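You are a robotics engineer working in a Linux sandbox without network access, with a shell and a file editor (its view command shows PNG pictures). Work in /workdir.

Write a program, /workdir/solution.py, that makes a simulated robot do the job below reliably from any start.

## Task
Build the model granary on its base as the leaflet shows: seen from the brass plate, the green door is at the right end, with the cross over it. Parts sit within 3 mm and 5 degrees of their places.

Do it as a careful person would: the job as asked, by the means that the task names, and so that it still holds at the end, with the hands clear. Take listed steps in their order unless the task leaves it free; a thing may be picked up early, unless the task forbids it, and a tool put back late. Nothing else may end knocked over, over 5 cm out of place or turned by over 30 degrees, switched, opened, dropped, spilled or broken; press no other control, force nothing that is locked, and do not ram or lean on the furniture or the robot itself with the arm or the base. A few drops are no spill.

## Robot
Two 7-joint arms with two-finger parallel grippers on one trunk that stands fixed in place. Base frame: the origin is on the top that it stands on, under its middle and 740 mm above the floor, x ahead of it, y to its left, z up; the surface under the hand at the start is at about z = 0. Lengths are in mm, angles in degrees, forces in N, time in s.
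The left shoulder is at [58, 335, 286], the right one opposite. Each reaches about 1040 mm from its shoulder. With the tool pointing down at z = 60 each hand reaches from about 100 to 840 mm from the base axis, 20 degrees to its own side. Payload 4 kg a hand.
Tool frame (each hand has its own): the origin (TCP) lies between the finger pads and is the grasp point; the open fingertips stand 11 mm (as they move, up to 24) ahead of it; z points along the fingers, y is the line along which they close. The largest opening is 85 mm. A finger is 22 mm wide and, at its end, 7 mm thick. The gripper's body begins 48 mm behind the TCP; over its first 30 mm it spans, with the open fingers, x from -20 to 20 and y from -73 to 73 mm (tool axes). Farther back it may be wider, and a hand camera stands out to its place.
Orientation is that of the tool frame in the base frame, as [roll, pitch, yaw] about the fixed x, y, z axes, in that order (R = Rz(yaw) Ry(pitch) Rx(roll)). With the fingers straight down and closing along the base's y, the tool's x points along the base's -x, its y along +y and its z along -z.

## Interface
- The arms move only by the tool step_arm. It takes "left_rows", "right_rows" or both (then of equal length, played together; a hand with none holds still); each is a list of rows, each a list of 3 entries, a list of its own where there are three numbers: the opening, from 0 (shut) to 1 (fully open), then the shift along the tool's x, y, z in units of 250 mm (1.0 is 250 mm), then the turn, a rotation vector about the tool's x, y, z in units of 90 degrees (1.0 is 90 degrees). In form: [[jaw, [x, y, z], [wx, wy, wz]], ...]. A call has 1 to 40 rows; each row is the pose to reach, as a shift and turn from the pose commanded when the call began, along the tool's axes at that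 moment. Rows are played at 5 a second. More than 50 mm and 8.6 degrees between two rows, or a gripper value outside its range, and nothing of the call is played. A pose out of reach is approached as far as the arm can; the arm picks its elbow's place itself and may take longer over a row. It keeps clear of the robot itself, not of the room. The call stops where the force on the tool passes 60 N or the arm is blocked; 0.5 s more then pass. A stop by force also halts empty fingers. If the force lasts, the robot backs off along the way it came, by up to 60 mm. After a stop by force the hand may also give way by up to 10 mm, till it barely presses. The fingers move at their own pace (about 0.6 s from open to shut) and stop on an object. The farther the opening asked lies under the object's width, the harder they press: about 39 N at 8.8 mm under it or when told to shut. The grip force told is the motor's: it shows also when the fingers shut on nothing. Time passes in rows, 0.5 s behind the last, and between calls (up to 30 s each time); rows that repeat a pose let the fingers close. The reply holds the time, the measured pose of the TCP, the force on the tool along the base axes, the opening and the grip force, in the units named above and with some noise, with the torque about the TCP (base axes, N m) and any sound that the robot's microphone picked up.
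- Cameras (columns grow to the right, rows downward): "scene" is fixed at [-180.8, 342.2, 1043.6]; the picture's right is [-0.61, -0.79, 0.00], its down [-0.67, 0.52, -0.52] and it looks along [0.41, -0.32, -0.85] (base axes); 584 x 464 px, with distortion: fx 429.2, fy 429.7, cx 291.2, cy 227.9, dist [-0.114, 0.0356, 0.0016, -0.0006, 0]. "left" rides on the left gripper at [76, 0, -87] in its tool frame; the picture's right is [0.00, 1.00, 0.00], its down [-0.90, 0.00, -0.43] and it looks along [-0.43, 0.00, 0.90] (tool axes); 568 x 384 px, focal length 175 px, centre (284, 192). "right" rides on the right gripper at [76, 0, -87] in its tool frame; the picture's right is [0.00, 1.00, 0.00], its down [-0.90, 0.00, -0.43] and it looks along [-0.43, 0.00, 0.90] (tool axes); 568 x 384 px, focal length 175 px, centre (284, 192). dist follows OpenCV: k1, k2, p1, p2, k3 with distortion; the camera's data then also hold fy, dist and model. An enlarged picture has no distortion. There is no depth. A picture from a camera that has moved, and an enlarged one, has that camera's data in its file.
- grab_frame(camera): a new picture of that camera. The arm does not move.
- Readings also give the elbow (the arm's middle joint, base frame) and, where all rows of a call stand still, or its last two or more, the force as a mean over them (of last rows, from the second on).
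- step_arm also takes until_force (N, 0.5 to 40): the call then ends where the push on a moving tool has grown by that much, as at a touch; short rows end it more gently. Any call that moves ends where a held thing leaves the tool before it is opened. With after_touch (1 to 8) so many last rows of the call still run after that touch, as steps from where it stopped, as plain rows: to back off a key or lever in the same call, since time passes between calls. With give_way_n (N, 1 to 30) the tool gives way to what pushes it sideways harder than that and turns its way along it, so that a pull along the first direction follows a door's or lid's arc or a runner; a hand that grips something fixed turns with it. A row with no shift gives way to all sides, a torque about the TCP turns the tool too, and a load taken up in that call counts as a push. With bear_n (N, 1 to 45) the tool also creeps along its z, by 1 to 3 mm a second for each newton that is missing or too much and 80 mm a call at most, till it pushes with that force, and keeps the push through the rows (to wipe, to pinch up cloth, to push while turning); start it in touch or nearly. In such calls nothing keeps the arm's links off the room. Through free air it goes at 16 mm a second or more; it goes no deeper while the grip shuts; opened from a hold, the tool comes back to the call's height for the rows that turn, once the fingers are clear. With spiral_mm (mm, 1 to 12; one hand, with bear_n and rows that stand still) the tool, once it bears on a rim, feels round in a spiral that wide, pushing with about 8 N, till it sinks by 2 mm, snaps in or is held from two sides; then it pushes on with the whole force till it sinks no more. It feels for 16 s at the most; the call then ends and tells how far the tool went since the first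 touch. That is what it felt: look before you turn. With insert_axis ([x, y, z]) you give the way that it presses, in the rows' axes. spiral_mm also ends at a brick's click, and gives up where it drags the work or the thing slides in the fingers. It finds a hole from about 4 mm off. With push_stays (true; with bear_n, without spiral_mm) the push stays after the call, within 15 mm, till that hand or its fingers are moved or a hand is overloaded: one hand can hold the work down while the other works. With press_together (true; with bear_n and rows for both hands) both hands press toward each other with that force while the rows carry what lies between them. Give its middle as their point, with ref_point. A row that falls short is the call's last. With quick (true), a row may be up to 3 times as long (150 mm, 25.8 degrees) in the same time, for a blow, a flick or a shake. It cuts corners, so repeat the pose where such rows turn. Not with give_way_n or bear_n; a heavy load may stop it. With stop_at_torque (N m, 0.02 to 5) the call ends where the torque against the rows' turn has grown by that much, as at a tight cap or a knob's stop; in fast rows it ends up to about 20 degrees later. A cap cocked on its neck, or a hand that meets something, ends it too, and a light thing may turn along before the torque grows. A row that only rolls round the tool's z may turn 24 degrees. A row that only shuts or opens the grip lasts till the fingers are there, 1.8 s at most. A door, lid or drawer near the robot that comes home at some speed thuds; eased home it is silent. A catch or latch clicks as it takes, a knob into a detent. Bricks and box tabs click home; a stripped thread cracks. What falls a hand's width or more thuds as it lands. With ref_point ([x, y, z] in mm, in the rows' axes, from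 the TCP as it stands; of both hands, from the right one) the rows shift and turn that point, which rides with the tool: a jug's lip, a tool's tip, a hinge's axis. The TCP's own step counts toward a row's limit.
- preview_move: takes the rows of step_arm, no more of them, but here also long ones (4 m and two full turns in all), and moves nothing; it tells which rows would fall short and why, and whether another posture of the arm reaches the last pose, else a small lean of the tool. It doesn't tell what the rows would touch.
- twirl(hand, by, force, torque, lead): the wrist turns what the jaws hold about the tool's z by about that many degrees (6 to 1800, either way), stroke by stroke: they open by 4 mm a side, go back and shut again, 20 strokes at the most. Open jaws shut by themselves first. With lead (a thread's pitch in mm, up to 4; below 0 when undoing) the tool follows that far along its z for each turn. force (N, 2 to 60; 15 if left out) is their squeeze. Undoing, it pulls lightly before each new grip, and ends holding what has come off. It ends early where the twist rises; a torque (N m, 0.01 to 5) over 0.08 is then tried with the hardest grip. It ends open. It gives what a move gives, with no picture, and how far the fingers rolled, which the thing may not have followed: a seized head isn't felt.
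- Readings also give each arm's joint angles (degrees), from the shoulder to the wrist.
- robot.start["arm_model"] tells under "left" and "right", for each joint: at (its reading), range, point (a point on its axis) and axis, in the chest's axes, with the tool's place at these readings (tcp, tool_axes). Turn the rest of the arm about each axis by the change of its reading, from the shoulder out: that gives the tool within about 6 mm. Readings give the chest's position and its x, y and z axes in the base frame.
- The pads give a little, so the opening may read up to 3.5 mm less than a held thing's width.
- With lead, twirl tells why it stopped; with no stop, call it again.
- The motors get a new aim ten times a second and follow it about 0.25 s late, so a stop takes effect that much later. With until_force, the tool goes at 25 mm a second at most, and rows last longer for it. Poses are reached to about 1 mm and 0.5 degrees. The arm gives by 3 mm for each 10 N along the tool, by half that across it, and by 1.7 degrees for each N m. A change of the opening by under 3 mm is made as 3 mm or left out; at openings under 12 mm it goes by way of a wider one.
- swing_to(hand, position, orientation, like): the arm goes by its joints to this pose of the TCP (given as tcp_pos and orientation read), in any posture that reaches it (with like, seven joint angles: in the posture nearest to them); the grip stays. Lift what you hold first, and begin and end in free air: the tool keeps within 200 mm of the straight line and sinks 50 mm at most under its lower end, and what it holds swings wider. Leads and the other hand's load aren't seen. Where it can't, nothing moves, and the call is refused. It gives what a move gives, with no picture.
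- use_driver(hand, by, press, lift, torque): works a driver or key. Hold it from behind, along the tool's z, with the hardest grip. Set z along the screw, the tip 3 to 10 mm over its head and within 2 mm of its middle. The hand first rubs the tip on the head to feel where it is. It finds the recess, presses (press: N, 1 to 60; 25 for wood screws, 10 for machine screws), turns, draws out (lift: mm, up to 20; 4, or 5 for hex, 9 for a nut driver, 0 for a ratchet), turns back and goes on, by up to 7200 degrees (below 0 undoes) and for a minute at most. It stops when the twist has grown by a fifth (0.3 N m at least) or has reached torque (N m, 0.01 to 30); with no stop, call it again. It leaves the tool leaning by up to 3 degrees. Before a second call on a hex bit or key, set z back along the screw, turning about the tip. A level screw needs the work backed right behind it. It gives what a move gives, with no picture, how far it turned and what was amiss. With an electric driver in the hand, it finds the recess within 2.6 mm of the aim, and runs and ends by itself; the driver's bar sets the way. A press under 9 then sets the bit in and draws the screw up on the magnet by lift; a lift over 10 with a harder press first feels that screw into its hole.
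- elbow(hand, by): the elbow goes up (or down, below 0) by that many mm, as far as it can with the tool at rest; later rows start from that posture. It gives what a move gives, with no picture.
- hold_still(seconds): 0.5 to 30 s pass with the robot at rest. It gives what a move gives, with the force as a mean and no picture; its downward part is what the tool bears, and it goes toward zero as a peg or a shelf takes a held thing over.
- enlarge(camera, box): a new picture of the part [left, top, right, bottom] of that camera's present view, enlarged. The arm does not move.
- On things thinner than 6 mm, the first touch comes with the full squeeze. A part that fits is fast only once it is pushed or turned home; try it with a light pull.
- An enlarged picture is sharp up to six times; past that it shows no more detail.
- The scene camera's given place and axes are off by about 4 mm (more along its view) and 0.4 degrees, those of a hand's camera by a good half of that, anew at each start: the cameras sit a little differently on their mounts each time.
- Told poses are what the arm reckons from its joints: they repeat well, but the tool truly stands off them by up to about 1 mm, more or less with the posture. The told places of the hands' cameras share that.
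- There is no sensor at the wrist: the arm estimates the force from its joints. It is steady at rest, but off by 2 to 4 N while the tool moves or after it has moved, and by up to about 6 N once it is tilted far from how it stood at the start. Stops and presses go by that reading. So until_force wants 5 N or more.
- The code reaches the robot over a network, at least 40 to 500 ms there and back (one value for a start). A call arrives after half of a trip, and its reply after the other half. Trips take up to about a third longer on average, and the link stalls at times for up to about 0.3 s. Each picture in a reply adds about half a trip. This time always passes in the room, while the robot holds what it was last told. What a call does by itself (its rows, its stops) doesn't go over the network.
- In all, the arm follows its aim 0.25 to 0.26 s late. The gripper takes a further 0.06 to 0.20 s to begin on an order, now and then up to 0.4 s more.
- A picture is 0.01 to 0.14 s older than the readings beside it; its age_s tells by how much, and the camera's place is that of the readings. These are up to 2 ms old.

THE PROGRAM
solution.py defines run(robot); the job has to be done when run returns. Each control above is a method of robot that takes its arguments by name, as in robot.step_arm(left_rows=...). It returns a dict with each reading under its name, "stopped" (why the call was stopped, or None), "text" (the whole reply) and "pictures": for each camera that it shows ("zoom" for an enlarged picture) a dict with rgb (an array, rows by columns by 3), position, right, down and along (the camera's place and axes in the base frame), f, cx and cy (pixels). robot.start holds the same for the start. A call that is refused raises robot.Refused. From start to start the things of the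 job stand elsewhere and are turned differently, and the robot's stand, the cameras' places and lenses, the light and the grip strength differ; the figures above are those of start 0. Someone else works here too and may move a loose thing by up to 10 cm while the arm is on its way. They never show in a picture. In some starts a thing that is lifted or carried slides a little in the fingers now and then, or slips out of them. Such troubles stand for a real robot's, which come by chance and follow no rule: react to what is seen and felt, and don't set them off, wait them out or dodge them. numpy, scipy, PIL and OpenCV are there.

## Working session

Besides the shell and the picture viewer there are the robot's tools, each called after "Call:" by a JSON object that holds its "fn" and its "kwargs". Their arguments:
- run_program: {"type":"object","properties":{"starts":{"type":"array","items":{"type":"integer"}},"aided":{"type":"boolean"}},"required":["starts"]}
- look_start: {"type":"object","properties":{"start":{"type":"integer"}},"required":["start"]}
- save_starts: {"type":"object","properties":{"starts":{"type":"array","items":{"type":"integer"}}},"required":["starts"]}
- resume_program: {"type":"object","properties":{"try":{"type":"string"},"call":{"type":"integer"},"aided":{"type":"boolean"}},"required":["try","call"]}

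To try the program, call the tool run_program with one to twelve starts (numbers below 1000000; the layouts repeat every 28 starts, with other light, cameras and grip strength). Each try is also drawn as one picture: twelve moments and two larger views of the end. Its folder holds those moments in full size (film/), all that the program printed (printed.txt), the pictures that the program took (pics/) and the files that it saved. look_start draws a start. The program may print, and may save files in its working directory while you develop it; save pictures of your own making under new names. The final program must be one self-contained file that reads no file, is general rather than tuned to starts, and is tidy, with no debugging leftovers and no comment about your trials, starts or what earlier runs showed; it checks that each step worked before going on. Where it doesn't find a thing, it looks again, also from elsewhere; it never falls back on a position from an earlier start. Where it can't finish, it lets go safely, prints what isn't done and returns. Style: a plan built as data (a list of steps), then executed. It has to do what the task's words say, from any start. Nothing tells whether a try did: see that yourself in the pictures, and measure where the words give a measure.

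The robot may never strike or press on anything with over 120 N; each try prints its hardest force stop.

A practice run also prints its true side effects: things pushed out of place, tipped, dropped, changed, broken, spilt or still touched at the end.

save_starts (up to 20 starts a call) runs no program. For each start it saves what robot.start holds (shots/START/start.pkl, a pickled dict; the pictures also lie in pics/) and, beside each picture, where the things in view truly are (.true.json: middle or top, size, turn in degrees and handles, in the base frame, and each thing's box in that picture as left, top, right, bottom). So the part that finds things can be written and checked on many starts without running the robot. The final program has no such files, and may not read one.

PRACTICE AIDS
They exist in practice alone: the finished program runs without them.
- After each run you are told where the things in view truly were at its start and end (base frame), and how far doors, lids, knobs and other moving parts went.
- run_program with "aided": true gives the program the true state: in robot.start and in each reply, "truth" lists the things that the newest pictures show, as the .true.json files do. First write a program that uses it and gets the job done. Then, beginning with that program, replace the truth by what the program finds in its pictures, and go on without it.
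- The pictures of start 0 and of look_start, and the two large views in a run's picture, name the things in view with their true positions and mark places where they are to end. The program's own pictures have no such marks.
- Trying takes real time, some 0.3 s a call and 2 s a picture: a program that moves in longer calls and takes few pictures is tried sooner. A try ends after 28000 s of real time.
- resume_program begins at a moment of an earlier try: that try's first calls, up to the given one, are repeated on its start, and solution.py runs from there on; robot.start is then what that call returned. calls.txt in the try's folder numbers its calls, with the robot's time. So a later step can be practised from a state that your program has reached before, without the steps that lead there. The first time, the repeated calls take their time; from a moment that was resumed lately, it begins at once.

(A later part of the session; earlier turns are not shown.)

Call:
{"fn": "run_program", "kwargs": {"starts": [95,96,97,98,99,100,76,77], "aided": true}}

```text
start 95: the program ran to its end; ended at 1858 s after 1440 calls; force stops 1, the hardest at 81 N; side effects: none; picture: runs/050_start95/film.png
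truly, at the start (base frame, mm): granary base middle [279.0, -260.0, 11.0], turned -80.0 degrees; granary pillar middle [305.0, 170.0, 39.0], turned 62.0 degrees; pillar capstone middle [20.0, -207.0, 6.0], turned -5.0 degrees; granary pillar middle [310.0, 45.0, 39.0], turned -25.0 degrees; pillar capstone middle [11.0, 142.0, 6.0], turned 23.0 degrees; granary pillar middle [305.0, -75.0, 39.0], turned -92.0 degrees; pillar capstone middle [239.0, 165.0, 6.0], turned 109.0 degrees; granary pillar middle [141.0, 110.0, 39.0], turned 174.0 degrees; pillar capstone middle [444.0, 217.0, 6.0], turned 69.0 degrees; granary pillar middle [115.0, -202.0, 39.0], turned 148.0 degrees; pillar capstone middle [-26.0, -82.0, 6.0], turned -87.0 degrees; granary pillar middle [324.0, 274.0, 39.0], turned -41.0 degrees; pillar capstone middle [213.0, 285.0, 6.0], turned 61.0 degrees; granary floor middle [250.0, -543.0, 19.0], turned -81.0 degrees; door gable middle [384.0, -506.0, 59.0], turned 82.0 degrees; plain gable middle [376.0, -561.0, 59.0], turned -98.0 degrees
truly, at the end (base frame, mm): granary base middle [279.0, -260.0, 11.0], turned -80.0 degrees; granary pillar middle [264.0, -342.0, 50.0], turned 100.0 degrees; granary pillar middle [251.0, -265.0, 50.0], turned -80.0 degrees; granary pillar middle [294.0, -178.0, 50.0], turned 100.0 degrees; pillar capstone middle [251.0, -266.0, 73.0], turned 60.0 degrees; pillar capstone middle [307.0, -254.0, 73.0], turned 109.0 degrees; granary pillar middle [236.0, -188.0, 50.0], turned 100.0 degrees; granary pillar middle [322.0, -332.0, 50.0], turned 10.0 degrees; pillar capstone middle [322.0, -332.0, 73.0], turned -50.0 degrees; granary floor middle [279.0, -260.0, 97.0], turned 100.0 degrees; door gable middle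 [298.0, -362.0, 133.0], turned -80.0 degrees; plain gable middle [261.0, -158.0, 133.0], turned 100.0 degrees; roof cross middle [298.0, -364.0, 227.0], turned -80.0 degrees; roof pinnacle middle [261.0, -159.0, 224.0], turned 100.0 degrees; slatted wall middle [243.0, -267.0, 124.0], turned 100.0 degrees; granary roof middle [279.0, -261.0, 178.0], turned 100.0 degrees
built 20 t 1858 556:floor: floor is not where it was | 597:floor: floor slip | 712:plain gable: plain gable slip | 759:plain gable: plain gable is not where it was | 772:plain gable: plain gable is not where it was | 836:plain gable: plain gable is not where it was | 917:plain gable: plain gable has turned in fingers | 1118:roof: roof slip | 1315:pinnacle: pinnacle slip | 1435:The granary is built.

start 96: the program ran to its end; ended at 1518 s after 1224 calls; force stops 0; side effects: none; picture: runs/050_start96/film.png
truly, at the start (base frame, mm): granary base middle [323.0, 216.0, 11.0], turned -95.0 degrees; granary pillar middle [215.0, 683.0, 39.0], turned 17.0 degrees; pillar capstone middle [449.0, 643.0, 6.0], turned 12.0 degrees; granary pillar middle [160.0, 220.0, 39.0], turned -46.0 degrees; pillar capstone middle [177.0, 618.0, 6.0], turned 30.0 degrees; granary pillar middle [192.0, 520.0, 39.0], turned -130.0 degrees; pillar capstone middle [354.0, 607.0, 6.0], turned 18.0 degrees; granary pillar middle [452.0, 538.0, 39.0], turned 5.0 degrees; pillar capstone middle [359.0, 692.0, 6.0], turned -86.0 degrees; granary pillar middle [235.0, 356.0, 39.0], turned 167.0 degrees; pillar capstone middle [452.0, 329.0, 6.0], turned 52.0 degrees; granary pillar middle [292.0, 579.0, 39.0], turned -30.0 degrees; pillar capstone middle [484.0, 765.0, 6.0], turned -7.0 degrees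; granary floor middle [201.0, 19.0, 19.0], turned 177.0 degrees; door gable middle [376.0, -90.0, 59.0], turned 79.0 degrees; plain gable middle [365.0, -145.0, 59.0], turned -101.0 degrees
truly, at the end (base frame, mm): granary base middle [323.0, 216.0, 11.0], turned -95.0 degrees; granary pillar middle [346.0, 136.0, 50.0], turned -95.0 degrees; pillar capstone middle [354.0, 213.0, 73.0], turned 52.0 degrees; granary pillar middle [359.0, 291.0, 50.0], turned -4.0 degrees; granary pillar middle [295.0, 218.0, 50.0], turned 175.0 degrees; pillar capstone middle [360.0, 291.0, 73.0], turned -46.0 degrees; granary pillar middle [353.0, 213.0, 50.0], turned -5.0 degrees; pillar capstone middle [289.0, 141.0, 73.0], turned -91.0 degrees; granary pillar middle [301.0, 296.0, 50.0], turned 175.0 degrees; pillar capstone middle [302.0, 297.0, 73.0], turned -1.0 degrees; granary pillar middle [289.0, 140.0, 50.0], turned 85.0 degrees; pillar capstone middle [346.0, 137.0, 73.0], turned 87.0 degrees; granary floor middle [324.0, 217.0, 97.0], turned 86.0 degrees; door gable middle [316.0, 113.0, 133.0], turned -95.0 degrees; plain gable middle [333.0, 320.0, 133.0], turned 86.0 degrees; roof cross middle [317.0, 112.0, 227.0], turned 85.0 degrees
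built 20 t 1518 457:capstone 6: capstone slip | 565:door gable: door gable slip | 653:plain gable: plain gable slip | 742:front wall: wall slip | 779:front wall: wall is not where it was | 1002:roof: roof slip | 1115:cross: cross slip | 1220:The granary is built.

start 97: the program ran to its end; ended at 1559 s after 921 calls; force stops 4, the hardest at 105 N; side effects: none; picture: runs/050_start97/film.png
truly, at the start (base frame, mm): granary base middle [327.0, -119.0, 11.0], turned -75.0 degrees; granary pillar middle [311.0, 315.0, 39.0], turned 130.0 degrees; pillar capstone middle [175.0, 343.0, 6.0], turned -98.0 degrees; granary pillar middle [334.0, 161.0, 12.0], turned -93.0 degrees; pillar capstone middle [28.0, 137.0, 6.0], turned -114.0 degrees; granary pillar middle [73.0, 70.0, 39.0], turned -154.0 degrees; pillar capstone middle [177.0, 261.0, 6.0], turned -83.0 degrees; granary pillar middle [454.0, -126.0, 39.0], turned 164.0 degrees; pillar capstone middle [33.0, 217.0, 6.0], turned 132.0 degrees; granary pillar middle [188.0, -191.0, 39.0], turned 115.0 degrees; pillar capstone middle [274.0, 376.0, 6.0], turned -104.0 degrees; granary pillar middle [135.0, -84.0, 39.0], turned -46.0 degrees; pillar capstone middle [366.0, 441.0, 6.0], turned -85.0 degrees; granary floor middle [213.0, -439.0, 19.0], turned 18.0 degrees; door gable middle [457.0, -328.0, 59.0], turned 89.0 degrees; plain gable middle [456.0, -384.0, 59.0], turned -91.0 degrees
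truly, at the end (base frame, mm): granary base middle [327.0, -119.0, 11.0], turned -75.0 degrees; granary pillar middle [376.0, -186.0, 50.0], turned -75.0 degrees; granary pillar middle [355.0, -111.0, 50.0], turned 15.0 degrees; granary pillar middle [320.0, -202.0, 50.0], turned -164.0 degrees; pillar capstone middle [334.0, -36.0, 73.0], turned -68.0 degrees; granary pillar middle [335.0, -36.0, 50.0], turned -75.0 degrees; pillar capstone middle [299.0, -126.0, 73.0], turned -135.0 degrees; granary pillar middle [300.0, -126.0, 50.0], turned 106.0 degrees; pillar capstone middle [320.0, -202.0, 73.0], turned 117.0 degrees; granary pillar middle [279.0, -51.0, 50.0], turned -165.0 degrees; pillar capstone middle [376.0, -186.0, 73.0], turned 20.0 degrees; granary floor middle [327.0, -118.0, 97.0], turned 105.0 degrees; door gable middle [508.0, -1.0, 8.0], turned 98.0 degrees; plain gable middle [457.0, -384.0, 59.0], turned -91.0 degrees; roof cross middle [492.0, -66.0, 30.0], turned 142.0 degrees; roof pinnacle middle [235.0, -277.0, 27.0], turned 3.0 degrees
built 13 t 1558 5:door gable: right arm finds no way to [154. 128.  55.] | 699:door gable: door gable slip | 738:door gable: door gable is not where it was | 788:door gable: door gable has turned in fingers | 811:door gable: door gable is not where it was | 826:door gable: door gable is not where it was | 841:door gable: door gable is not where it was | 856:door gable: door gable is not where it was | 871:door gable: door gable is not where it was | 886:door gable: door gable is not where it was | 901:door gable: door gable is not where it was | 901:Stopped: no way is left for door gable.  Not done: door gabl

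start 98: the program ran to its end; ended at 1057 s after 925 calls; force stops 0; side effects: none; picture: runs/050_start98/film.png
truly, at the start (base frame, mm): granary base middle [310.0, -311.0, 11.0], turned 14.0 degrees; granary pillar middle [376.0, -58.0, 39.0], turned -74.0 degrees; pillar capstone middle [207.0, -127.0, 6.0], turned 96.0 degrees; granary pillar middle [531.0, -157.0, 39.0], turned -76.0 degrees; pillar capstone middle [80.0, 110.0, 6.0], turned -108.0 degrees; granary pillar middle [274.0, -127.0, 39.0], turned -122.0 degrees; pillar capstone middle [152.0, 181.0, 6.0], turned -84.0 degrees; granary pillar middle [346.0, 46.0, 39.0], turned 173.0 degrees; pillar capstone middle [323.0, 256.0, 6.0], turned 64.0 degrees; granary pillar middle [27.0, -106.0, 39.0], turned 5.0 degrees; pillar capstone middle [419.0, 265.0, 6.0], turned 71.0 degrees; granary pillar middle [421.0, -108.0, 39.0], turned 109.0 degrees; pillar capstone middle [341.0, 111.0, 6.0], turned 117.0 degrees; granary floor middle [239.0, -612.0, 19.0], turned 73.0 degrees; door gable middle [478.0, -458.0, 59.0], turned 80.0 degrees; plain gable middle [468.0, -514.0, 59.0], turned -100.0 degrees
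truly, at the end (base frame, mm): granary base middle [310.0, -311.0, 11.0], turned 14.0 degrees; granary pillar middle [304.0, -282.0, 50.0], turned 14.0 degrees; pillar capstone middle [240.0, -356.0, 73.0], turned 35.0 degrees; granary pillar middle [317.0, -338.0, 50.0], turned -76.0 degrees; granary pillar middle [241.0, -356.0, 50.0], turned -166.0 degrees; granary pillar middle [393.0, -319.0, 50.0], turned -167.0 degrees; pillar capstone middle [393.0, -320.0, 73.0], turned 86.0 degrees; granary pillar middle [380.0, -264.0, 50.0], turned -76.0 degrees; pillar capstone middle [379.0, -264.0, 73.0], turned 9.0 degrees; granary pillar middle [227.0, -300.0, 50.0], turned 104.0 degrees; pillar capstone middle [227.0, -299.0, 73.0], turned 26.0 degrees; granary floor middle [311.0, -309.0, 97.0], turned -166.0 degrees; door gable middle [412.0, -285.0, 133.0], turned 14.0 degrees; plain gable middle [209.0, -333.0, 133.0], turned -166.0 degrees; roof cross middle [412.0, -284.0, 227.0], turned -166.0 degrees; roof pinnacle middle [210.0, -333.0, 224.0], turned 14.0 degrees
built 20 t 1057 416:capstone 4: capstone slip | 497:capstone 5: capstone slip | 921:The granary is built.

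start 99: the program ran to its end; ended at 1570 s after 1233 calls; force stops 0; side effects: none; picture: runs/050_start99/film.png
truly, at the start (base frame, mm): granary base middle [334.0, 31.0, 11.0], turned -95.0 degrees; granary pillar middle [537.0, 61.0, 39.0], turned 29.0 degrees; pillar capstone middle [576.0, 461.0, 6.0], turned -15.0 degrees; granary pillar middle [300.0, 606.0, 39.0], turned 129.0 degrees; pillar capstone middle [546.0, 558.0, 6.0], turned 47.0 degrees; granary pillar middle [501.0, -32.0, 39.0], turned -147.0 degrees; pillar capstone middle [232.0, 410.0, 6.0], turned 65.0 degrees; granary pillar middle [167.0, 32.0, 39.0], turned -48.0 degrees; granary pillar middle [413.0, 290.0, 39.0], turned -74.0 degrees; pillar capstone middle [247.0, 495.0, 6.0], turned 47.0 degrees; granary pillar middle [149.0, 365.0, 39.0], turned 136.0 degrees; pillar capstone middle [302.0, 405.0, 6.0], turned 159.0 degrees; granary floor middle [145.0, -174.0, 19.0], turned -180.0 degrees; door gable middle [403.0, -205.0, 59.0], turned 84.0 degrees; plain gable middle [397.0, -261.0, 59.0], turned -96.0 degrees; roof cross middle [316.0, -168.0, 30.0], turned 158.0 degrees
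truly, at the end (base frame, mm): granary base middle [334.0, 31.0, 11.0], turned -95.0 degrees; granary pillar middle [371.0, 106.0, 50.0], turned 175.0 degrees; pillar capstone middle [364.0, 28.0, 73.0], turned 56.0 degrees; granary pillar middle [358.0, -49.0, 50.0], turned -5.0 degrees; pillar capstone middle [357.0, -49.0, 73.0], turned -92.0 degrees; granary pillar middle [306.0, 33.0, 50.0], turned 85.0 degrees; pillar capstone middle [307.0, 34.0, 73.0], turned -3.0 degrees; granary pillar middle [312.0, 111.0, 50.0], turned 175.0 degrees; pillar capstone middle [312.0, 111.0, 73.0], turned -142.0 degrees; granary pillar middle [364.0, 28.0, 50.0], turned 175.0 degrees; pillar capstone middle [300.0, -43.0, 73.0], turned -63.0 degrees; granary pillar middle [300.0, -44.0, 50.0], turned -95.0 degrees; pillar capstone middle [371.0, 106.0, 73.0], turned -147.0 degrees; granary floor middle [335.0, 31.0, 97.0], turned 86.0 degrees; door gable middle [327.0, -73.0, 133.0], turned -94.0 degrees; plain gable middle [344.0, 135.0, 133.0], turned 86.0 degrees
built 20 t 1570 252:pillar 5: pillar slip | 447:capstone 3: capstone slip | 667:door gable: door gable slip | 798:front wall: wall slip | 879:back wall: wall slip | 1009:roof: roof slip | 1227:The granary is built.

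start 100: the program ran to its end; ended at 1989 s after 1279 calls; force stops 0; side effects: none; picture: runs/050_start100/film.png
truly, at the start (base frame, mm): granary base middle [355.0, -201.0, 11.0], turned -82.0 degrees; granary pillar middle [147.0, 91.0, 39.0], turned -72.0 degrees; pillar capstone middle [371.0, 309.0, 6.0], turned -65.0 degrees; granary pillar middle [369.0, 61.0, 39.0], turned 63.0 degrees; pillar capstone middle [128.0, 212.0, 6.0], turned -171.0 degrees; granary pillar middle [189.0, 130.0, 39.0], turned 99.0 degrees; pillar capstone middle [268.0, 337.0, 6.0], turned -75.0 degrees; granary pillar middle [475.0, 190.0, 39.0], turned 152.0 degrees; pillar capstone middle [203.0, 197.0, 6.0], turned -6.0 degrees; pillar capstone middle [109.0, -26.0, 6.0], turned 154.0 degrees; granary pillar middle [400.0, 143.0, 39.0], turned 14.0 degrees; pillar capstone middle [591.0, 259.0, 6.0], turned -114.0 degrees; granary floor middle [257.0, -486.0, 19.0], turned 31.0 degrees; door gable middle [469.0, -474.0, 59.0], turned 98.0 degrees; plain gable middle [477.0, -530.0, 59.0], turned -82.0 degrees; roof cross middle [535.0, -203.0, 30.0], turned 15.0 degrees
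truly, at the end (base frame, mm): granary base middle [355.0, -201.0, 11.0], turned -82.0 degrees; granary pillar middle [326.0, -205.0, 50.0], turned 8.0 degrees; pillar capstone middle [339.0, -283.0, 73.0], turned -90.0 degrees; granary pillar middle [373.0, -120.0, 50.0], turned -82.0 degrees; granary pillar middle [338.0, -283.0, 50.0], turned 99.0 degrees; pillar capstone middle [397.0, -274.0, 73.0], turned 133.0 degrees; granary pillar middle [396.0, -274.0, 50.0], turned 8.0 degrees; pillar capstone middle [373.0, -120.0, 73.0], turned 17.0 degrees; granary pillar middle [316.0, -128.0, 50.0], turned 98.0 degrees; granary pillar middle [385.0, -197.0, 50.0], turned -81.0 degrees; pillar capstone middle [385.0, -197.0, 73.0], turned -162.0 degrees; granary floor middle [356.0, -201.0, 97.0], turned 98.0 degrees; door gable middle [372.0, -304.0, 133.0], turned -82.0 degrees; plain gable middle [341.0, -99.0, 133.0], turned 98.0 degrees; roof cross middle [372.0, -305.0, 227.0], turned 98.0 degrees; roof pinnacle middle [342.0, -99.0, 224.0], turned 99.0 degrees
built 20 t 1989 423:capstone 4: capstone slip | 495:capstone 5: capstone slip | 637:floor: floor slip | 789:plain gable: plain gable slip | 1022:cross: cross slip | 1085:pinnacle: pinnacle is not where it was | 1120:pinnacle: pinnacle slip | 1148:pinnacle: pinnacle is not where it was | 1274:The granary is built.

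start 76: the program ran to its end; ended at 1548 s after 1095 calls; force stops 0; side effects: none; picture: runs/050_start76/film.png
truly, at the start (base frame, mm): granary base middle [272.0, -241.0, 11.0], turned -98.0 degrees; granary pillar middle [121.0, -91.0, 39.0], turned -70.0 degrees; pillar capstone middle [322.0, 174.0, 6.0], turned 137.0 degrees; granary pillar middle [463.0, -181.0, 39.0], turned 84.0 degrees; pillar capstone middle [329.0, 284.0, 6.0], turned -166.0 degrees; granary pillar middle [188.0, 179.0, 39.0], turned 118.0 degrees; pillar capstone middle [327.0, -54.0, 6.0], turned 64.0 degrees; granary pillar middle [380.0, 159.0, 39.0], turned -63.0 degrees; pillar capstone middle [359.0, 14.0, 6.0], turned -5.0 degrees; granary pillar middle [132.0, 246.0, 39.0], turned 82.0 degrees; pillar capstone middle [357.0, 84.0, 6.0], turned -47.0 degrees; granary pillar middle [398.0, -225.0, 39.0], turned -175.0 degrees; pillar capstone middle [408.0, 252.0, 6.0], turned -96.0 degrees; granary floor middle [8.0, -519.0, 19.0], turned 91.0 degrees; door gable middle [296.0, -555.0, 59.0], turned 64.0 degrees; plain gable middle [271.0, -605.0, 59.0], turned -116.0 degrees
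truly, at the end (base frame, mm): granary base middle [272.0, -242.0, 11.0], turned -98.0 degrees; granary pillar middle [255.0, -160.0, 50.0], turned -8.0 degrees; pillar capstone middle [302.0, -245.0, 73.0], turned -142.0 degrees; granary pillar middle [244.0, -237.0, 50.0], turned 82.0 degrees; pillar capstone middle [291.0, -323.0, 73.0], turned 80.0 degrees; granary pillar middle [233.0, -315.0, 50.0], turned 172.0 degrees; pillar capstone middle [256.0, -160.0, 73.0], turned 100.0 degrees; granary pillar middle [302.0, -245.0, 50.0], turned 172.0 degrees; pillar capstone middle [313.0, -168.0, 73.0], turned -179.0 degrees; granary pillar middle [291.0, -323.0, 50.0], turned 82.0 degrees; pillar capstone middle [245.0, -237.0, 73.0], turned -85.0 degrees; granary pillar middle [312.0, -168.0, 50.0], turned 82.0 degrees; pillar capstone middle [233.0, -314.0, 73.0], turned -13.0 degrees; granary floor middle [273.0, -242.0, 97.0], turned -98.0 degrees; door gable middle [258.0, -344.0, 133.0], turned -98.0 degrees; plain gable middle [288.0, -139.0, 133.0], turned 82.0 degrees
built 20 t 1548 415:capstone 4: capstone slip | 785:back wall: wall slip | 885:roof: roof slip | 976:cross: cross slip | 1090:The granary is built.

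start 77: the program ran to its end; ended at 827 s after 662 calls; force stops 0; side effects: none; picture: runs/050_start77/film.png
truly, at the start (base frame, mm): granary base middle [183.0, 64.0, 11.0], turned -79.0 degrees; granary pillar middle [151.0, 289.0, 39.0], turned -69.0 degrees; pillar capstone middle [175.0, 380.0, 6.0], turned -174.0 degrees; granary pillar middle [235.0, 436.0, 39.0], turned 78.0 degrees; pillar capstone middle [138.0, 549.0, 6.0], turned -118.0 degrees; granary pillar middle [381.0, 382.0, 39.0], turned -176.0 degrees; pillar capstone middle [530.0, 495.0, 6.0], turned 167.0 degrees; granary pillar middle [446.0, 86.0, 39.0], turned 129.0 degrees; pillar capstone middle [323.0, 502.0, 6.0], turned -100.0 degrees; granary pillar middle [296.0, 417.0, 39.0], turned -44.0 degrees; pillar capstone middle [392.0, 460.0, 6.0], turned -128.0 degrees; granary pillar middle [473.0, 157.0, 39.0], turned 118.0 degrees; pillar capstone middle [387.0, 204.0, 6.0], turned -86.0 degrees; granary floor middle [176.0, -162.0, 19.0], turned 175.0 degrees; door gable middle [384.0, -229.0, 59.0], turned 89.0 degrees; plain gable middle [384.0, -285.0, 59.0], turned -91.0 degrees
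truly, at the end (base frame, mm): granary base middle [183.0, 64.0, 11.0], turned -79.0 degrees; granary pillar middle [139.0, 134.0, 51.0], turned 11.0 degrees; pillar capstone middle [139.0, 134.0, 74.0], turned -172.0 degrees; granary pillar middle [227.0, -7.0, 50.0], turned 102.0 degrees; pillar capstone middle [171.0, -18.0, 74.0], turned 103.0 degrees; granary pillar middle [212.0, 70.0, 51.0], turned -78.0 degrees; pillar capstone middle [227.0, -7.0, 75.0], turned 98.0 degrees; granary pillar middle [196.0, 146.0, 51.0], turned 101.0 degrees; pillar capstone middle [211.0, 70.0, 74.0], turned 165.0 degrees; granary pillar middle [171.0, -18.0, 51.0], turned -169.0 degrees; pillar capstone middle [156.0, 58.0, 74.0], turned 122.0 degrees; granary pillar middle [155.0, 58.0, 51.0], turned 11.0 degrees; pillar capstone middle [197.0, 146.0, 74.0], turned 89.0 degrees; granary floor middle [292.0, 100.0, 58.0], turned -104.0 degrees; door gable middle [384.0, -229.0, 59.0], turned 89.0 degrees; plain gable middle [384.0, -285.0, 59.0], turned -91.0 degrees
built 12 t 827 303:capstone 1: capstone is not where it was | 343:capstone 1: capstone slip | 632:floor: floor slip | 657:floor: floor cannot be moved | 657:Stopped: no way is left for floor.  Not done: floor, door ga
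```

```bash
cd /workdir && cat lg.sh; grep -n "STOP" runs/050_start97/log.txt runs/050_start95/log.txt | grep -v "has grown\|touch" | cut -c1-220; ./lg.sh 050_start97 690 845 | grep -v "fit#" | cut -c1-190
```

```text
#!/bin/sh
# lg.sh RUN from to
awk -v a=$2 -v b=$3 '{n=substr($1,2)+0} n>=a&&n<=b' runs/$1/log.txt | grep -v untwist | grep -v -- '-> \[' | grep -v STEP | python3 -c "
import sys,re
L=[re.sub(r'\s+',' ',l).strip() for l in sys.stdin]; out=[]
for l in L:
    l=re.sub(r'the force on the tool changed by.*','touch',l); l=re.sub(r'^\[(\d+) \d+s\]',r'\1',l); l=re.sub(r'(?<!su )(-?\d+\.\d*)',lambda m:'%g'%(round(float(m.group(1)),1)+0),l).replace('[ ','[').replace(' ]',']').replace('sight_whole','load').replace('fitted','load').replace('slid_down','load').replace('swung_by','load').replace('swung','load').replace(' moved','')
    if ' load ' in l and out and ' load ' in out[-1] and l.split()[0]==out[-1].split()[0]: out[-1]+=' '+re.search(r'su 0(\S+)',l).group(1)
    else: out.append(l[:140])
print('\n'.join(out))"
runs/050_start97/log.txt:484:[566 867s]    step_arm STOP the held thing left the tool []
runs/050_start97/log.txt:567:[671 1050s]    step_arm STOP stopped in row 2 (right hand): the force on the tool passed its limit at 77 N (the readings are from after the []
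runs/050_start97/log.txt:572:[681 1073s]    step_arm STOP stopped in row 2 (right hand): the force on the tool passed its limit at 105 N (the readings are from after th []
runs/050_start97/log.txt:576:[684 1078s]    step_arm STOP stopped in row 12 (right hand): the force on the tool passed its limit at 60 N (the readings are from after th []
runs/050_start97/log.txt:577:[694 1103s]    step_arm STOP stopped in row 3 (right hand): the force on the tool passed its limit at 60 N (the readings are from after the []
runs/050_start97/log.txt:583:[699 1109s]    step_arm STOP stopped in row 10 (right hand): the held thing left the tool; the commanded pose is now the measured one []
runs/050_start97/log.txt:786:[903 1525s]    step_arm STOP stopped in row 5 (right hand): the force on the tool changed by as much as was asked; the commanded pose now l []
runs/050_start95/log.txt:328:[431 522s]    step_arm STOP stopped in row 3 (right hand): the force on the tool changed by as much as was asked; the commanded pose now l []
runs/050_start95/log.txt:483:[597 695s]    step_arm STOP the held thing left the tool []
runs/050_start95/log.txt:553:[712 821s]    step_arm STOP the held thing left the tool []
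runs/050_start95/log.txt:617:[786 921s]    step_arm STOP stopped in row 2 (right hand): the force on the tool passed its limit at 81 N (the readings are from after the []
runs/050_start95/log.txt:808:[1118 1358s]    step_arm STOP the held thing left the tool []
runs/050_start95/log.txt:822:[1148 1433s]    step_arm STOP stopped in row 39 (left hand): the force on the tool changed by as much as was asked; the commanded pose now l []
runs/050_start95/log.txt:958:[1315 1627s]    step_arm STOP the held thing left the tool []
694 step_arm STOP stopped in row 3 (right hand): the force on the tool passed its limit at 60 N (the readings are from after the []
695 PRINT door gable: the right arm finds no way to [154 128 55]
695 set_down door gable [99.4 170.6 8] up [0 -1 0] cost 2.1 tilt 0
696 preview right hand would fall short: row 7, 8 (row 7: the arm would meet the other arm; short by 3 mm and 3 degrees; another posture of 
697 preview right hand would fall short: row 7, 8 (row 7: the arm would meet the other arm; short by 3 mm and 3 degrees; another posture of 
699 step_arm STOP stopped in row 10 (right hand): the held thing left the tool; the commanded pose is now the measured one []
699 SLIP door gable at [109.2 157.4 60.3] width 30.4
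699 PRINT door gable: the door gable slipped out of the fingers
701 search door gable [109.2 157.4 60.3]
723 found door gable [102.3 153.2 10.6] up [0.7 0.8 0] lost []
723 pick door gable [102.3 153.2 10.6] right cost 7 tilt 11 width 40 rise 0 exit [0 0 1]
738 PRINT door gable: the door gable is not where it was
740 search door gable [102.3 153.2 10.6]
761 found door gable [102 152.9 8] up [0.7 0.8 0] lost []
761 pick door gable [102 152.9 8] right cost 6.9 tilt 0 width 40 rise 0 exit [0 0 1]
777 home_in err [0 -0.1 0.1 0 -0.1 0.2]
778 descend short 0 err [-0.2 0 -0.5 0 -0.1 0.3] F [0.5 1.6 0.1]
779 jaw 30 -> 40 28N F [-0.1 1 1.7]
782 set_down door gable [66.4 153.6 8] up [-1 0 0] cost 1.2 tilt 14
788 PRINT door gable: the door gable has turned in the fingers
788 hand_over door gable right [511.6 -51.8 240.5] [-0.2 1 -0.1] [0.3 -0.6 -0.8]
803 pick door gable [504.1 -28.4 248.9] left cost 2.6 tilt 41 width 16 rise 0 exit [-0.3 0.6 0.8]
811 PRINT door gable: the door gable is not where it was
813 hand_over door gable right [511.6 -51.8 240.5] [-0.2 1 -0.1] [0.3 -0.6 -0.8]
818 pick door gable [504.1 -28.4 248.9] left cost 2.6 tilt 41 width 16 rise 0 exit [-0.3 0.6 0.8]
826 PRINT door gable: the door gable is not where it was
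828 hand_over door gable right [511.6 -51.8 240.5] [-0.2 1 -0.1] [0.3 -0.6 -0.8]
833 pick door gable [504.1 -28.4 248.9] left cost 2.6 tilt 41 width 16 rise 0 exit [-0.3 0.6 0.8]
841 PRINT door gable: the door gable is not where it was
843 hand_over door gable right [511.6 -51.8 240.5] [-0.2 1 -0.1] [0.3 -0.6 -0.8]
```

View /workdir/runs/050_start97/film.png

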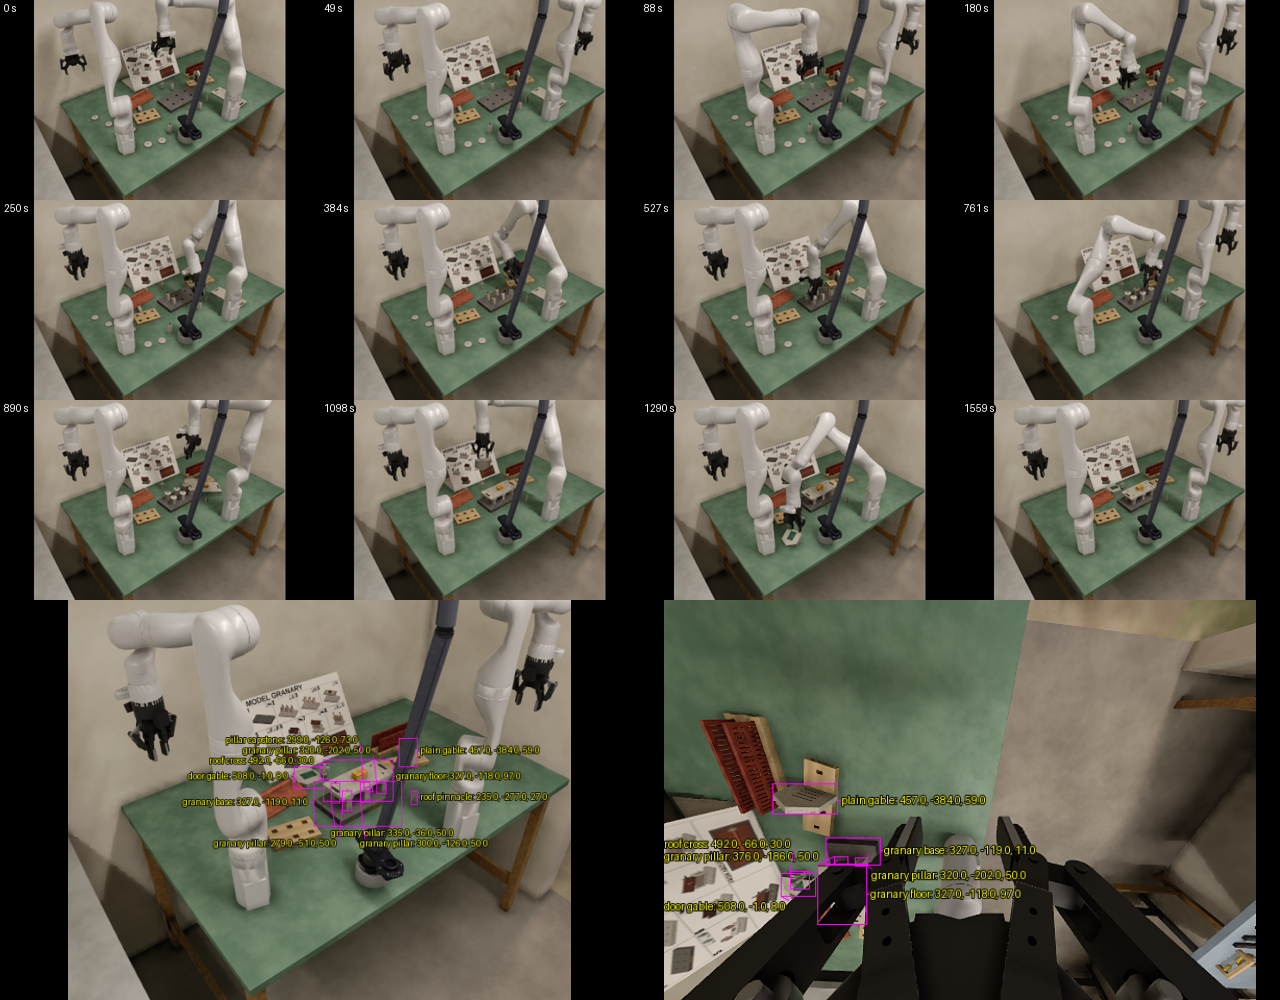

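```bash
cd /workdir && ./lg.sh 050_start97 640 700 | cut -c1-170; echo; ./lg.sh 050_start95 772 800 | cut -c1-170; grep -A22 "^#671 \|^#681 " runs/050_start97/replies.txt | grep "^#\|right_\|stopped" | cut -c1-250
```

```text
643 fit#354 measure door gable [2.9 -5 0.4 1.4 1.7 -4.2] su 0.22 n 355
643 fit#355 measure door gable [-1.2 0.2 -0.6 0.2 -1.5 -0.2] su 0.23 n 412
643 fit#356 measure door gable [-0.1 -1.2 -0.5 4.3 1.1 -2.5] su 0.20 n 476
643 fit#357 measure door gable [5.1 5.3 0 -5.1 0.6 1.5] su 0.21 n 528
643 fit#358 measure door gable [2.2 5.2 -0.3 -3.7 1.3 0.2] su 0.21 n 532
643 fit#359 measure door gable [2.1 0.1 0.6 -5.8 -2.1 1.6] su 0.24 n 481
643 fit#360 measure door gable [-4.8 5.5 -0.4 1.2 -1.3 -0.3] su 0.27 n 448
643 fit#361 measure door gable [-2.1 2.2 0.9 -5.4 1.9 -0.6] su 0.21 n 340
643 fit#362 measure door gable [1.1 -5.9 0.6 3.9 -0.3 -5.6] su 0.23 n 343
643 fit#363 measure door gable [-3.5 -0.4 0.5 5.5 1.7 1.3] su 0.19 n 417
643 fit#364 measure door gable [-3.4 1.6 -1.1 5.7 -3.4 2.6] su 0.19 n 490
643 fit#365 measure door gable [-2 -0.2 -0.1 2.4 1.2 1.3] su 0.20 n 614
643 fit#366 measure door gable [-0.3 -0.9 0 3.5 -2.8 1.9] su 0.20 n 624
643 fit#367 measure door gable [-1.9 3 -0.2 -1.3 -4.4 7.4] su 0.24 n 619
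643 fit#368 measure door gable [-3.2 3.4 0.1 -2.2 -2.9 3.8] su 0.27 n 607
643 fit#369 measure door gable [-1.8 2.2 0.1 -3.8 -2.5 3.6] su 0.34 n 574
643 PRINT door gable: the door gable is not where it was
645 hand_over door gable right [384.7 46.2 250] [-0.6 0.8 0] [-0.1 0 -1]
651 pick door gable [375.7 61.6 263.2] left cost 2.6 tilt 3 width 16 rise 0 exit [0.1 0 1]
660 fit#370 measure door gable [0.2 -6.1 0.7 0.8 3.1 -2.4] su 0.22 n 381
660 fit#371 measure door gable [-0.9 0.6 -0.5 -2.2 -2 -1.1] su 0.20 n 454
660 fit#372 measure door gable [-0.3 -0.9 -0.7 4.5 1.6 -2.6] su 0.19 n 479
660 fit#373 measure door gable [6.3 6 0.1 -1.3 -0.5 2.5] su 0.21 n 539
660 fit#374 measure door gable [3 4.9 -0.3 -3.5 2.6 -1.9] su 0.21 n 530
660 fit#375 measure door gable [3 1 0.3 -5.2 -3.1 1.5] su 0.23 n 479
660 fit#376 measure door gable [-6.5 5.3 -0.1 -3.8 -4.1 0.2] su 0.29 n 370
660 fit#377 measure door gable [-3.5 0.8 0.4 0.4 -6.4 -3] su 0.25 n 319
660 fit#378 measure door gable [2.2 -4.2 0.4 2.1 2.5 -2.7] su 0.23 n 357
660 fit#379 measure door gable [1.5 -6.9 -0.1 2.7 -0.8 -4.1] su 0.20 n 475
660 fit#380 measure door gable [-2.6 2.2 -1.1 4.9 -5.2 2.4] su 0.18 n 497
660 fit#381 measure door gable [-0.5 0.8 -0.6 3.6 -4.2 1.8] su 0.19 n 559
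660 fit#382 measure door gable [-2.8 4 -0.3 4 -4.8 2.4] su 0.19 n 598
660 fit#383 measure door gable [-2 3.3 -0.1 0.1 -4.9 6.3] su 0.24 n 592
660 fit#384 measure door gable [-2.2 3.7 -0.1 -1.3 -5.6 4.7] su 0.29 n 531
660 fit#385 measure door gable [-1.5 2.9 -0.2 -3.6 -5.3 4.6] su 0.37 n 524
660 PRINT door gable: the door gable is not where it was
662 set_down door gable [191.4 -96.4 8] up [-1 0 0] cost 0.3 tilt 0
671 step_arm STOP stopped in row 2 (right hand): the force on the tool passed its limit at 77 N (the readings are from after the []
681 step_arm STOP stopped in row 2 (right hand): the force on the tool passed its limit at 105 N (the readings are from after th []
682 PRINT door gable: the right arm finds no way to [204 -97 55]
682 set_down door gable [141.4 128.6 8] up [-1 0 0] cost 0.6 tilt 0
684 step_arm STOP stopped in row 12 (right hand): the force on the tool passed its limit at 60 N (the readings are from after th []
694 step_arm STOP stopped in row 3 (right hand): the force on the tool passed its limit at 60 N (the readings are from after the []
695 PRINT door gable: the right arm finds no way to [154 128 55]
695 set_down door gable [99.4 170.6 8] up [0 -1 0] cost 2.1 tilt 0
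696 preview right hand would fall short: row 7, 8 (row 7: the arm would meet the other arm; short by 3 mm and 3 degrees; another posture of 
697 preview right hand would fall short: row 7, 8 (row 7: the arm would meet the other arm; short by 3 mm and 3 degrees; another posture of 
699 step_arm STOP stopped in row 10 (right hand): the held thing left the tool; the commanded pose is now the measured one []
699 SLIP door gable at [109.2 157.4 60.3] width 30.4
699 PRINT door gable: the door gable slipped out of the fingers

772 fit#387 measure plain gable [-4.1 -1.6 -0.4 3.2 -2 -1.7] su 0.25 n 402
772 fit#388 measure plain gable [1 -3.7 0.2 -0.1 -0.7 -3.2] su 0.14 n 71
772 fit#389 measure plain gable [-1.8 6 0 0.6 -0.6 0.4] su 0.22 n 167
772 fit#390 measure plain gable [-1.1 3.6 -1.1 -3 -2 3.9] su 0.21 n 442
772 fit#391 measure plain gable [-5.5 -0.1 1.4 1.4 4.3 4.1] su 0.21 n 451
772 fit#392 measure plain gable [-4.6 -2.1 2.1 0.6 -2 0.3] su 0.22 n 573
772 fit#393 measure plain gable [-6.9 3.3 1.8 2.4 2.6 -1.7] su 0.25 n 573
772 fit#394 measure plain gable [-2.4 3.6 -0.2 -5.4 -3.9 2.5] su 0.26 n 398
772 fit#395 measure plain gable [-4.9 -1.6 0.3 2.4 -1 -2.1] su 0.26 n 393
772 fit#396 measure plain gable [-0.4 0.2 -0.5 2.4 -4.8 -2.7] su 0.27 n 326
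772 fit#397 measure plain gable [0.8 -0.3 -0.6 3.5 2.7 2.3] su 0.28 n 319
772 fit#398 measure plain gable [1.4 -1.6 -0.1 -2.2 6.5 0.2] su 0.23 n 366
772 fit#399 measure plain gable [-1.4 3 -0.3 -3 6.5 1.8] su 0.30 n 382
772 fit#400 measure plain gable [-1.2 1.7 -0.1 -2.3 6.4 0.4] su 0.31 n 385
772 fit#401 measure plain gable [-1.3 -0.4 -0.8 -0.8 6.9 -0.6] su 0.34 n 341
772 fit#402 measure plain gable [-0.7 -2.1 -0.3 -3.2 5.5 1] su 0.40 n 268
772 PRINT plain gable: the plain gable is not where it was
774 set_down plain gable [238.8 140.8 8] up [1 0 0] cost 1.8 tilt 40
786 step_arm STOP stopped in row 2 (right hand): the force on the tool passed its limit at 81 N (the readings are from after the []
#671 step_arm {'right_rows': 2} time: 1050.0
right_tcp_pos: [204.8, -95.7, 114.8]
right_orientation: [179.7, 0.2, -0.2]
right_ft_force: [-1.3, 0.6, 2.0]
right_ft_torque: [0.01, -0.24, 0.03]
right_gripper_width: 40.0
right_finger_force: 27.5
right_joint angles: [37.9, 17.4, -24.5, 132.1, 13.1, 33.0, -72.6]
right_elbow: [160.9, -258.9, 688.2]
stopped in row 2 (right hand): the force on the tool passed its limit at 77 N (the readings are from after the stop); the commanded pose is now the measured one
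#672 step_arm {'right_rows': 1} time: 1051.8
#681 step_arm {'right_rows': 2} time: 1072.7
right_tcp_pos: [204.9, -96.1, 115.1]
right_orientation: [-179.9, -0.2, 0.0]
right_ft_force: [-0.3, -1.1, 5.7]
right_ft_torque: [0.18, -0.01, -0.01]
right_gripper_width: 40.0
right_finger_force: 28.3
right_joint angles: [41.6, 16.4, -19.8, 132.7, 10.6, 32.0, -69.6]
right_elbow: [151.1, -257.1, 690.0]
stopped in row 2 (right hand): the force on the tool passed its limit at 105 N (the readings are from after the stop); the commanded pose is now the measured one
#682 step_arm {'right_rows': 1} time: 1073.9
```

```bash
cd /workdir && sed -n 1,215p src/h_cell.py
```

```text
# ---------------------------------------------------------------- the table with both arms over it

LARGE = (LEAFLET, BASE, ROOF, FLOOR, WALL_RACK, TRAY, GABLE_RACK)
STANDS = (BASE, WALL_RACK, TRAY, GABLE_RACK)
SMALL = (PILLAR,) * 6 + (CAPSTONE,) * 6 + (CROSS, PINNACLE)
SURVEY_HEIGHT = 335.0

Obstacles = namedtuple("Obstacles", "bodies cloud tall")


def explore(start, end, free):
    """Chains of polar poses from one to another, found by growing trees of free moves from both until they meet."""
    dice, scale = np.random.default_rng(0), np.array([1.0, 7.0, 1.0, 5.0, 5.0, 1.5])
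    low = np.minimum(np.minimum(start, end) - [30, 25, 0, 15, 15, 30], [220, 180, 400, 0, 0, 0])
    high = np.maximum(np.maximum(start, end) + [30, 25, 60, 15, 15, 30], [450, -180, 380, 0, 0, 0])

    def grow(tree, goal):
        chain = tree[np.linalg.norm(([one[-1] for one in tree] - goal) * scale, axis=1).argmin()]
        for via in np.linspace(chain[-1], goal, 2 + int(np.linalg.norm((goal - chain[-1]) * scale) / 45.0))[1:]:
            if not free(chain[-1], via):
                break
            chain = chain + [via]
            tree.append(chain)
        return chain

    trees = [[start]], [[end]]
    for k in range(400):
        one = grow(trees[k % 2], dice.uniform(low, high))
        other = grow(trees[1 - k % 2], one[-1])
        if np.allclose(one[-1], other[-1]):
            chain, vias = (one + other[::-1])[::(-1) ** k], [start]
            while len(chain) > 1:
                chain = chain[next((far for far in range(len(chain) - 1, 1, -1) if free(chain[0], chain[far])), 1):]
                vias.append(chain[0])
            yield vias
            trees = [[start]], [[end]]


class Cell:
    """Knows where things are, and moves the arms between them."""

    def __init__(self, robot):
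        self.arms = [Arm(robot, name) for name in ("left", "right")]
        self.things, self.tried = [], []
        self.corners = table_outline([View(picture) for picture in robot.start["pictures"].values()])
        self.top = Body(Shape([np.array([[x, y, z] for x, y in self.corners for z in (-1.0, 0.0)])]), np.eye(4))
        middles = (self.corners + np.roll(self.corners, 1, 0)) / 2
        self.outward = unit(middles - self.corners.mean(0))
        self.rims = (middles * self.outward).sum(1)
        half_widths = np.linalg.norm(middles - self.corners.mean(0), axis=1)
        self.long_sides = half_widths < half_widths.mean()
        self.set_bounds(self.long_sides & (self.rims > 200.0))

    def set_bounds(self, walls):
        """Keep the arms inside those of the table's edges where a wall may stand, and near its ends."""
        self.bounds = self.rims + np.where(walls, -25.0, np.where(self.long_sides, 400.0, 55.0))
        self.rests = {}
        for arm in self.arms:
            poses = [arm.cartesian([290.0, arm.side * azimuth, 350.0, 0.0, 0.0, 0.0]) for azimuth in range(70, -31, -10)]
            self.rests[arm] = next((pose for pose in poses if self.within_bounds(carry(pose, gripper(OPENING)[1].corners), 15.0)), poses[-1])

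    def within_bounds(self, points, margin=0.0):
        return (points[..., :2] @ self.outward.T + margin < self.bounds).all()

    def on_table(self, points, margin=0.0):
        return (points[..., :2] @ self.outward.T + margin < self.rims).all(-1)

    def other(self, arm):
        return self.arms[1 - self.arms.index(arm)]

    def bodies(self, *without):
        return [Body(MAST, np.eye(4))] + [thing.body for thing in self.things if thing not in without and not thing.lost]

    def obstacles(self, arm, *without, now=False, added=()):
        """What an arm must keep off, the other one being at rest or where it is now."""
        other = self.other(arm)
        rest = self.rests[other]
        idle = [other.links(rest, other.postures([rest])[1][0]), Body(gripper(OPENING)[1], rest), Body(CAMERA_CASE, rest)]
        bodies = [*self.bodies(arm.load, *without), *added, *(other.bodies() if now or other.waits else idle), Body(arm.column, np.eye(4))]
        cloud = np.vstack([carry(pose, shape.skin(5.0 if shape.radius < 160 else 14.0)) for shape, pose in bodies])
        return Obstacles(bodies, cloud[cloud[:, 2] > 1.0], [body for body in bodies[:-1] if body.shape.radius > 160])

    def room(self, arm, pose, hand, obstacles, enough):
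        """How near the hand comes to the obstacles, up to enough; below zero if the arm cannot be there."""
        (strain,), (elbow,), _ = arm.postures([pose])
        forearm = np.linspace(elbow, carry(pose, -WRIST * UP), 5)
        hand = hand + [Body(CAMERA_CASE, pose)]
        corners = np.vstack([carry(body.pose, body.shape.corners) for body in hand])
        if not (np.isfinite(strain) and self.within_bounds(corners) and self.within_bounds(forearm, 40.0)):
            return -1.0
        if clearance(forearm, obstacles.tall, 70.0) < 70.0 or min(lowest(hand[1]), lowest(hand[-1])) < 6.0:
            return -1.0
        low, high = corners.min(0) - enough, corners.max(0) + enough
        cloud = obstacles.cloud[obstacles.cloud[:, 2] > low[2]]
        least = clearance(cloud[((cloud > low) & (cloud < high)).all(1)], hand, enough)
        return clearance(corners, obstacles.bodies, least) if 0.0 < least < min(enough, 8.0) else least

    def detours(self, arm, start, end):
        """Polar poses to pass on the way: up, in towards the shoulder, round it, out and down; the plainest first."""
        far, top = max(start[0], end[0]), max(start[2], end[2])
        ways = itertools.product((0.0, 35.0, 70.0, 120.0, 180.0, 260.0), [far] + [radius for radius in (520.0, 400.0, 290.0) if radius < far])
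        for lift, radius in sorted(ways, key=lambda way: way[0] + 1.2 * (far - way[1])):
            high = [arm.raised(polar, top + lift) for polar in (start, end)]
            yield [start, high[0], *(np.array([min(polar[0], radius), *polar[1:]]) for polar in high), high[1], end]

    def routes(self, arm, goal):
        """Free ways to a pose, as lists of poses; plain ones that keep well clear of everything come first."""
        start, end = arm.polar_now(), arm.wound(goal, *arm.postures([goal])[2])
        obstacles = self.obstacles(arm, now=True)

        @functools.cache
        def room(*polar):
            pose = arm.cartesian(polar)
            hand = arm.hand(pose, arm.width)
            return min(*map(lowest, hand), self.room(arm, pose, hand, obstacles, 22.0))

        def free(a, b):
            poses = arm.arc(a, b, 1.0 if margin > 20.0 else 2.0)
            for polar in (arm.polar(pose).round(3) for pose in poses[len(poses) // 2::-1] + poses[len(poses) // 2:]):
                needs = [room(*one) - 3.0 + 0.06 * max(apart(arm.cartesian(one), arm.cartesian(polar))[0] - 60.0, 0.0) for one in (start, end)]
                if room(*polar) < min(margin, *needs):
                    return False
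            return True

        for margin, plain in ((22.0, True), (12.0, True), (16.0, False), (9.0, False)):
            for vias in self.detours(arm, start, end) if plain else explore(start, end, free):
                if all(itertools.starmap(free, itertools.pairwise(vias))):
                    legs = itertools.starmap(arm.arc, itertools.pairwise(vias))
                    yield [pose for leg in legs for pose in leg + leg[-1:]][:-1]

    def pass_along(self, arm, path):
        """Follow a path stretch by stretch, in short ones where it is awkward, keeping the elbow from straying; tells whether it got to the end."""
        obstacles = self.obstacles(arm, now=True)
        while path:
            easy = sum(1 for _ in itertools.takewhile(arm.at_ease, path[:12]))
            stretch, path = path[:max(easy, 2)], path[max(easy, 2):]
            if arm.follow(stretch):
                return False
            if abs(arm.joints[2]) > 35.0 and self.room(arm, arm.aim, arm.hand(arm.aim, arm.width), obstacles, 30.0) >= 30.0:
                arm.untwist()
        return True

    def follow_route(self, arm, goal, onward):
        """Take the first route that the robot can follow, also on to the onward poses; tells whether it got there."""
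        for path in itertools.islice(self.routes(arm, goal), 8):
            if not path or arm.can_follow(path[::-max(2, len(path) // 18)][::-1] + onward):
                if self.pass_along(arm, path):
                    return True
                arm.move(shift(z=30.0) @ arm.aim)
                break
        return False

    def give_way(self, arm):
        """Take the other arm out of this one's way, unless it is holding something out to it."""
        if not self.other(arm).waits:
            self.park(self.other(arm))

    def travel(self, arm, goal, *onward):
        self.give_way(arm)
        if not self.follow_route(arm, goal, list(onward)):
            if next(self.routes(arm, goal), None) is not None:
                self.park(arm)
            if not self.follow_route(arm, goal, list(onward)):
                arm.shunned.append(goal)
                raise Trouble(f"the {arm.name} arm finds no way to {goal[:3, 3].round()}")

    def at_rest(self, arm):
        return max(apart(arm.aim, self.rests[arm])) < 5.0

    def park(self, arm):
        if not (self.at_rest(arm) or any(self.follow_route(arm, self.rests[arm], []) for _ in range(2))):
            raise Trouble(f"the {arm.name} arm finds no way back")

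    def stations(self, points, count):
        """Arms and poses, clear above everything, from which the points are all seen from several sides; untried ones if they will do."""
        choices = []
        for arm in self.arms:
            obstacles = self.obstacles(arm)
            rings = ((270.0, 12.0), (300.0, -5.0), (430.0, 0.0), (580.0, 0.0), (760.0, -25.0))
            for (radius, lean), azimuth, spin in itertools.product(rings, range(-75, 106, 20), (0.0, -80.0, 80.0)):
                pose = arm.cartesian([radius, arm.side * azimuth, SURVEY_HEIGHT, 0.0, lean, spin])
                if pose[1, 3] * arm.side > -60.0 and pose[0, 3] > 0.0:
                    view = arm.view_from(pose)
                    pixels, steepness = view.project(points), -unit(points - view.eye)[:, 2]
                    seen = view.shows(pixels, 25) & (pixels[:, 1] < 205)
                    if seen.any() and self.room(arm, pose, view.screens, obstacles, 30.0) >= 30.0:
                        seen &= ~hidden(view.eye, points, obstacles.tall + [Body(arm.column, np.eye(4))])
                        choices.append((arm, pose, seen * np.clip((steepness - 0.5) / 0.25, 0, 1), view.eye))
        sights, eyes = np.array([choice[2] for choice in choices]), np.reshape([choice[3] for choice in choices], (-1, 3))
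        chosen, covered = [], np.zeros(len(points))
        fresh = np.clip(cdist(eyes, [np.zeros(3), *self.tried]).min(1) / 100.0, 0.2, 1)
        for _ in range(min(count, len(choices))):
            best = np.argmax(fresh * (sights @ 0.5 ** covered))
            chosen.append(choices[best][:2])
            self.tried.append(eyes[best])
            covered += sights[best]
            fresh *= np.clip(np.linalg.norm(eyes - eyes[best], axis=1) / 160.0, 0, 1)
        return chosen

    def look_round(self, points, count):
        """Wide pictures of the points from several stations, as lists by arm."""
        views = {arm: [] for arm in self.arms}
        stations = self.stations(points, count)
        while stations:
            def effort(k):
                arm, pose = stations[k]
                change = (arm.polar(pose) - arm.polar_now()) * [1.0, 8.0, 1.0, 5.0, 5.0, 5.0]
                return np.linalg.norm(change) + 5000.0 * self.at_rest(arm)

            arm, pose = stations.pop(min(range(len(stations)), key=effort))
            try:
                self.travel(arm, pose)
            except Trouble:
                continue
            for half, shown in zip(([0, 20, 284, 212], [284, 20, 568, 212]), (np.less, np.greater)):
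```

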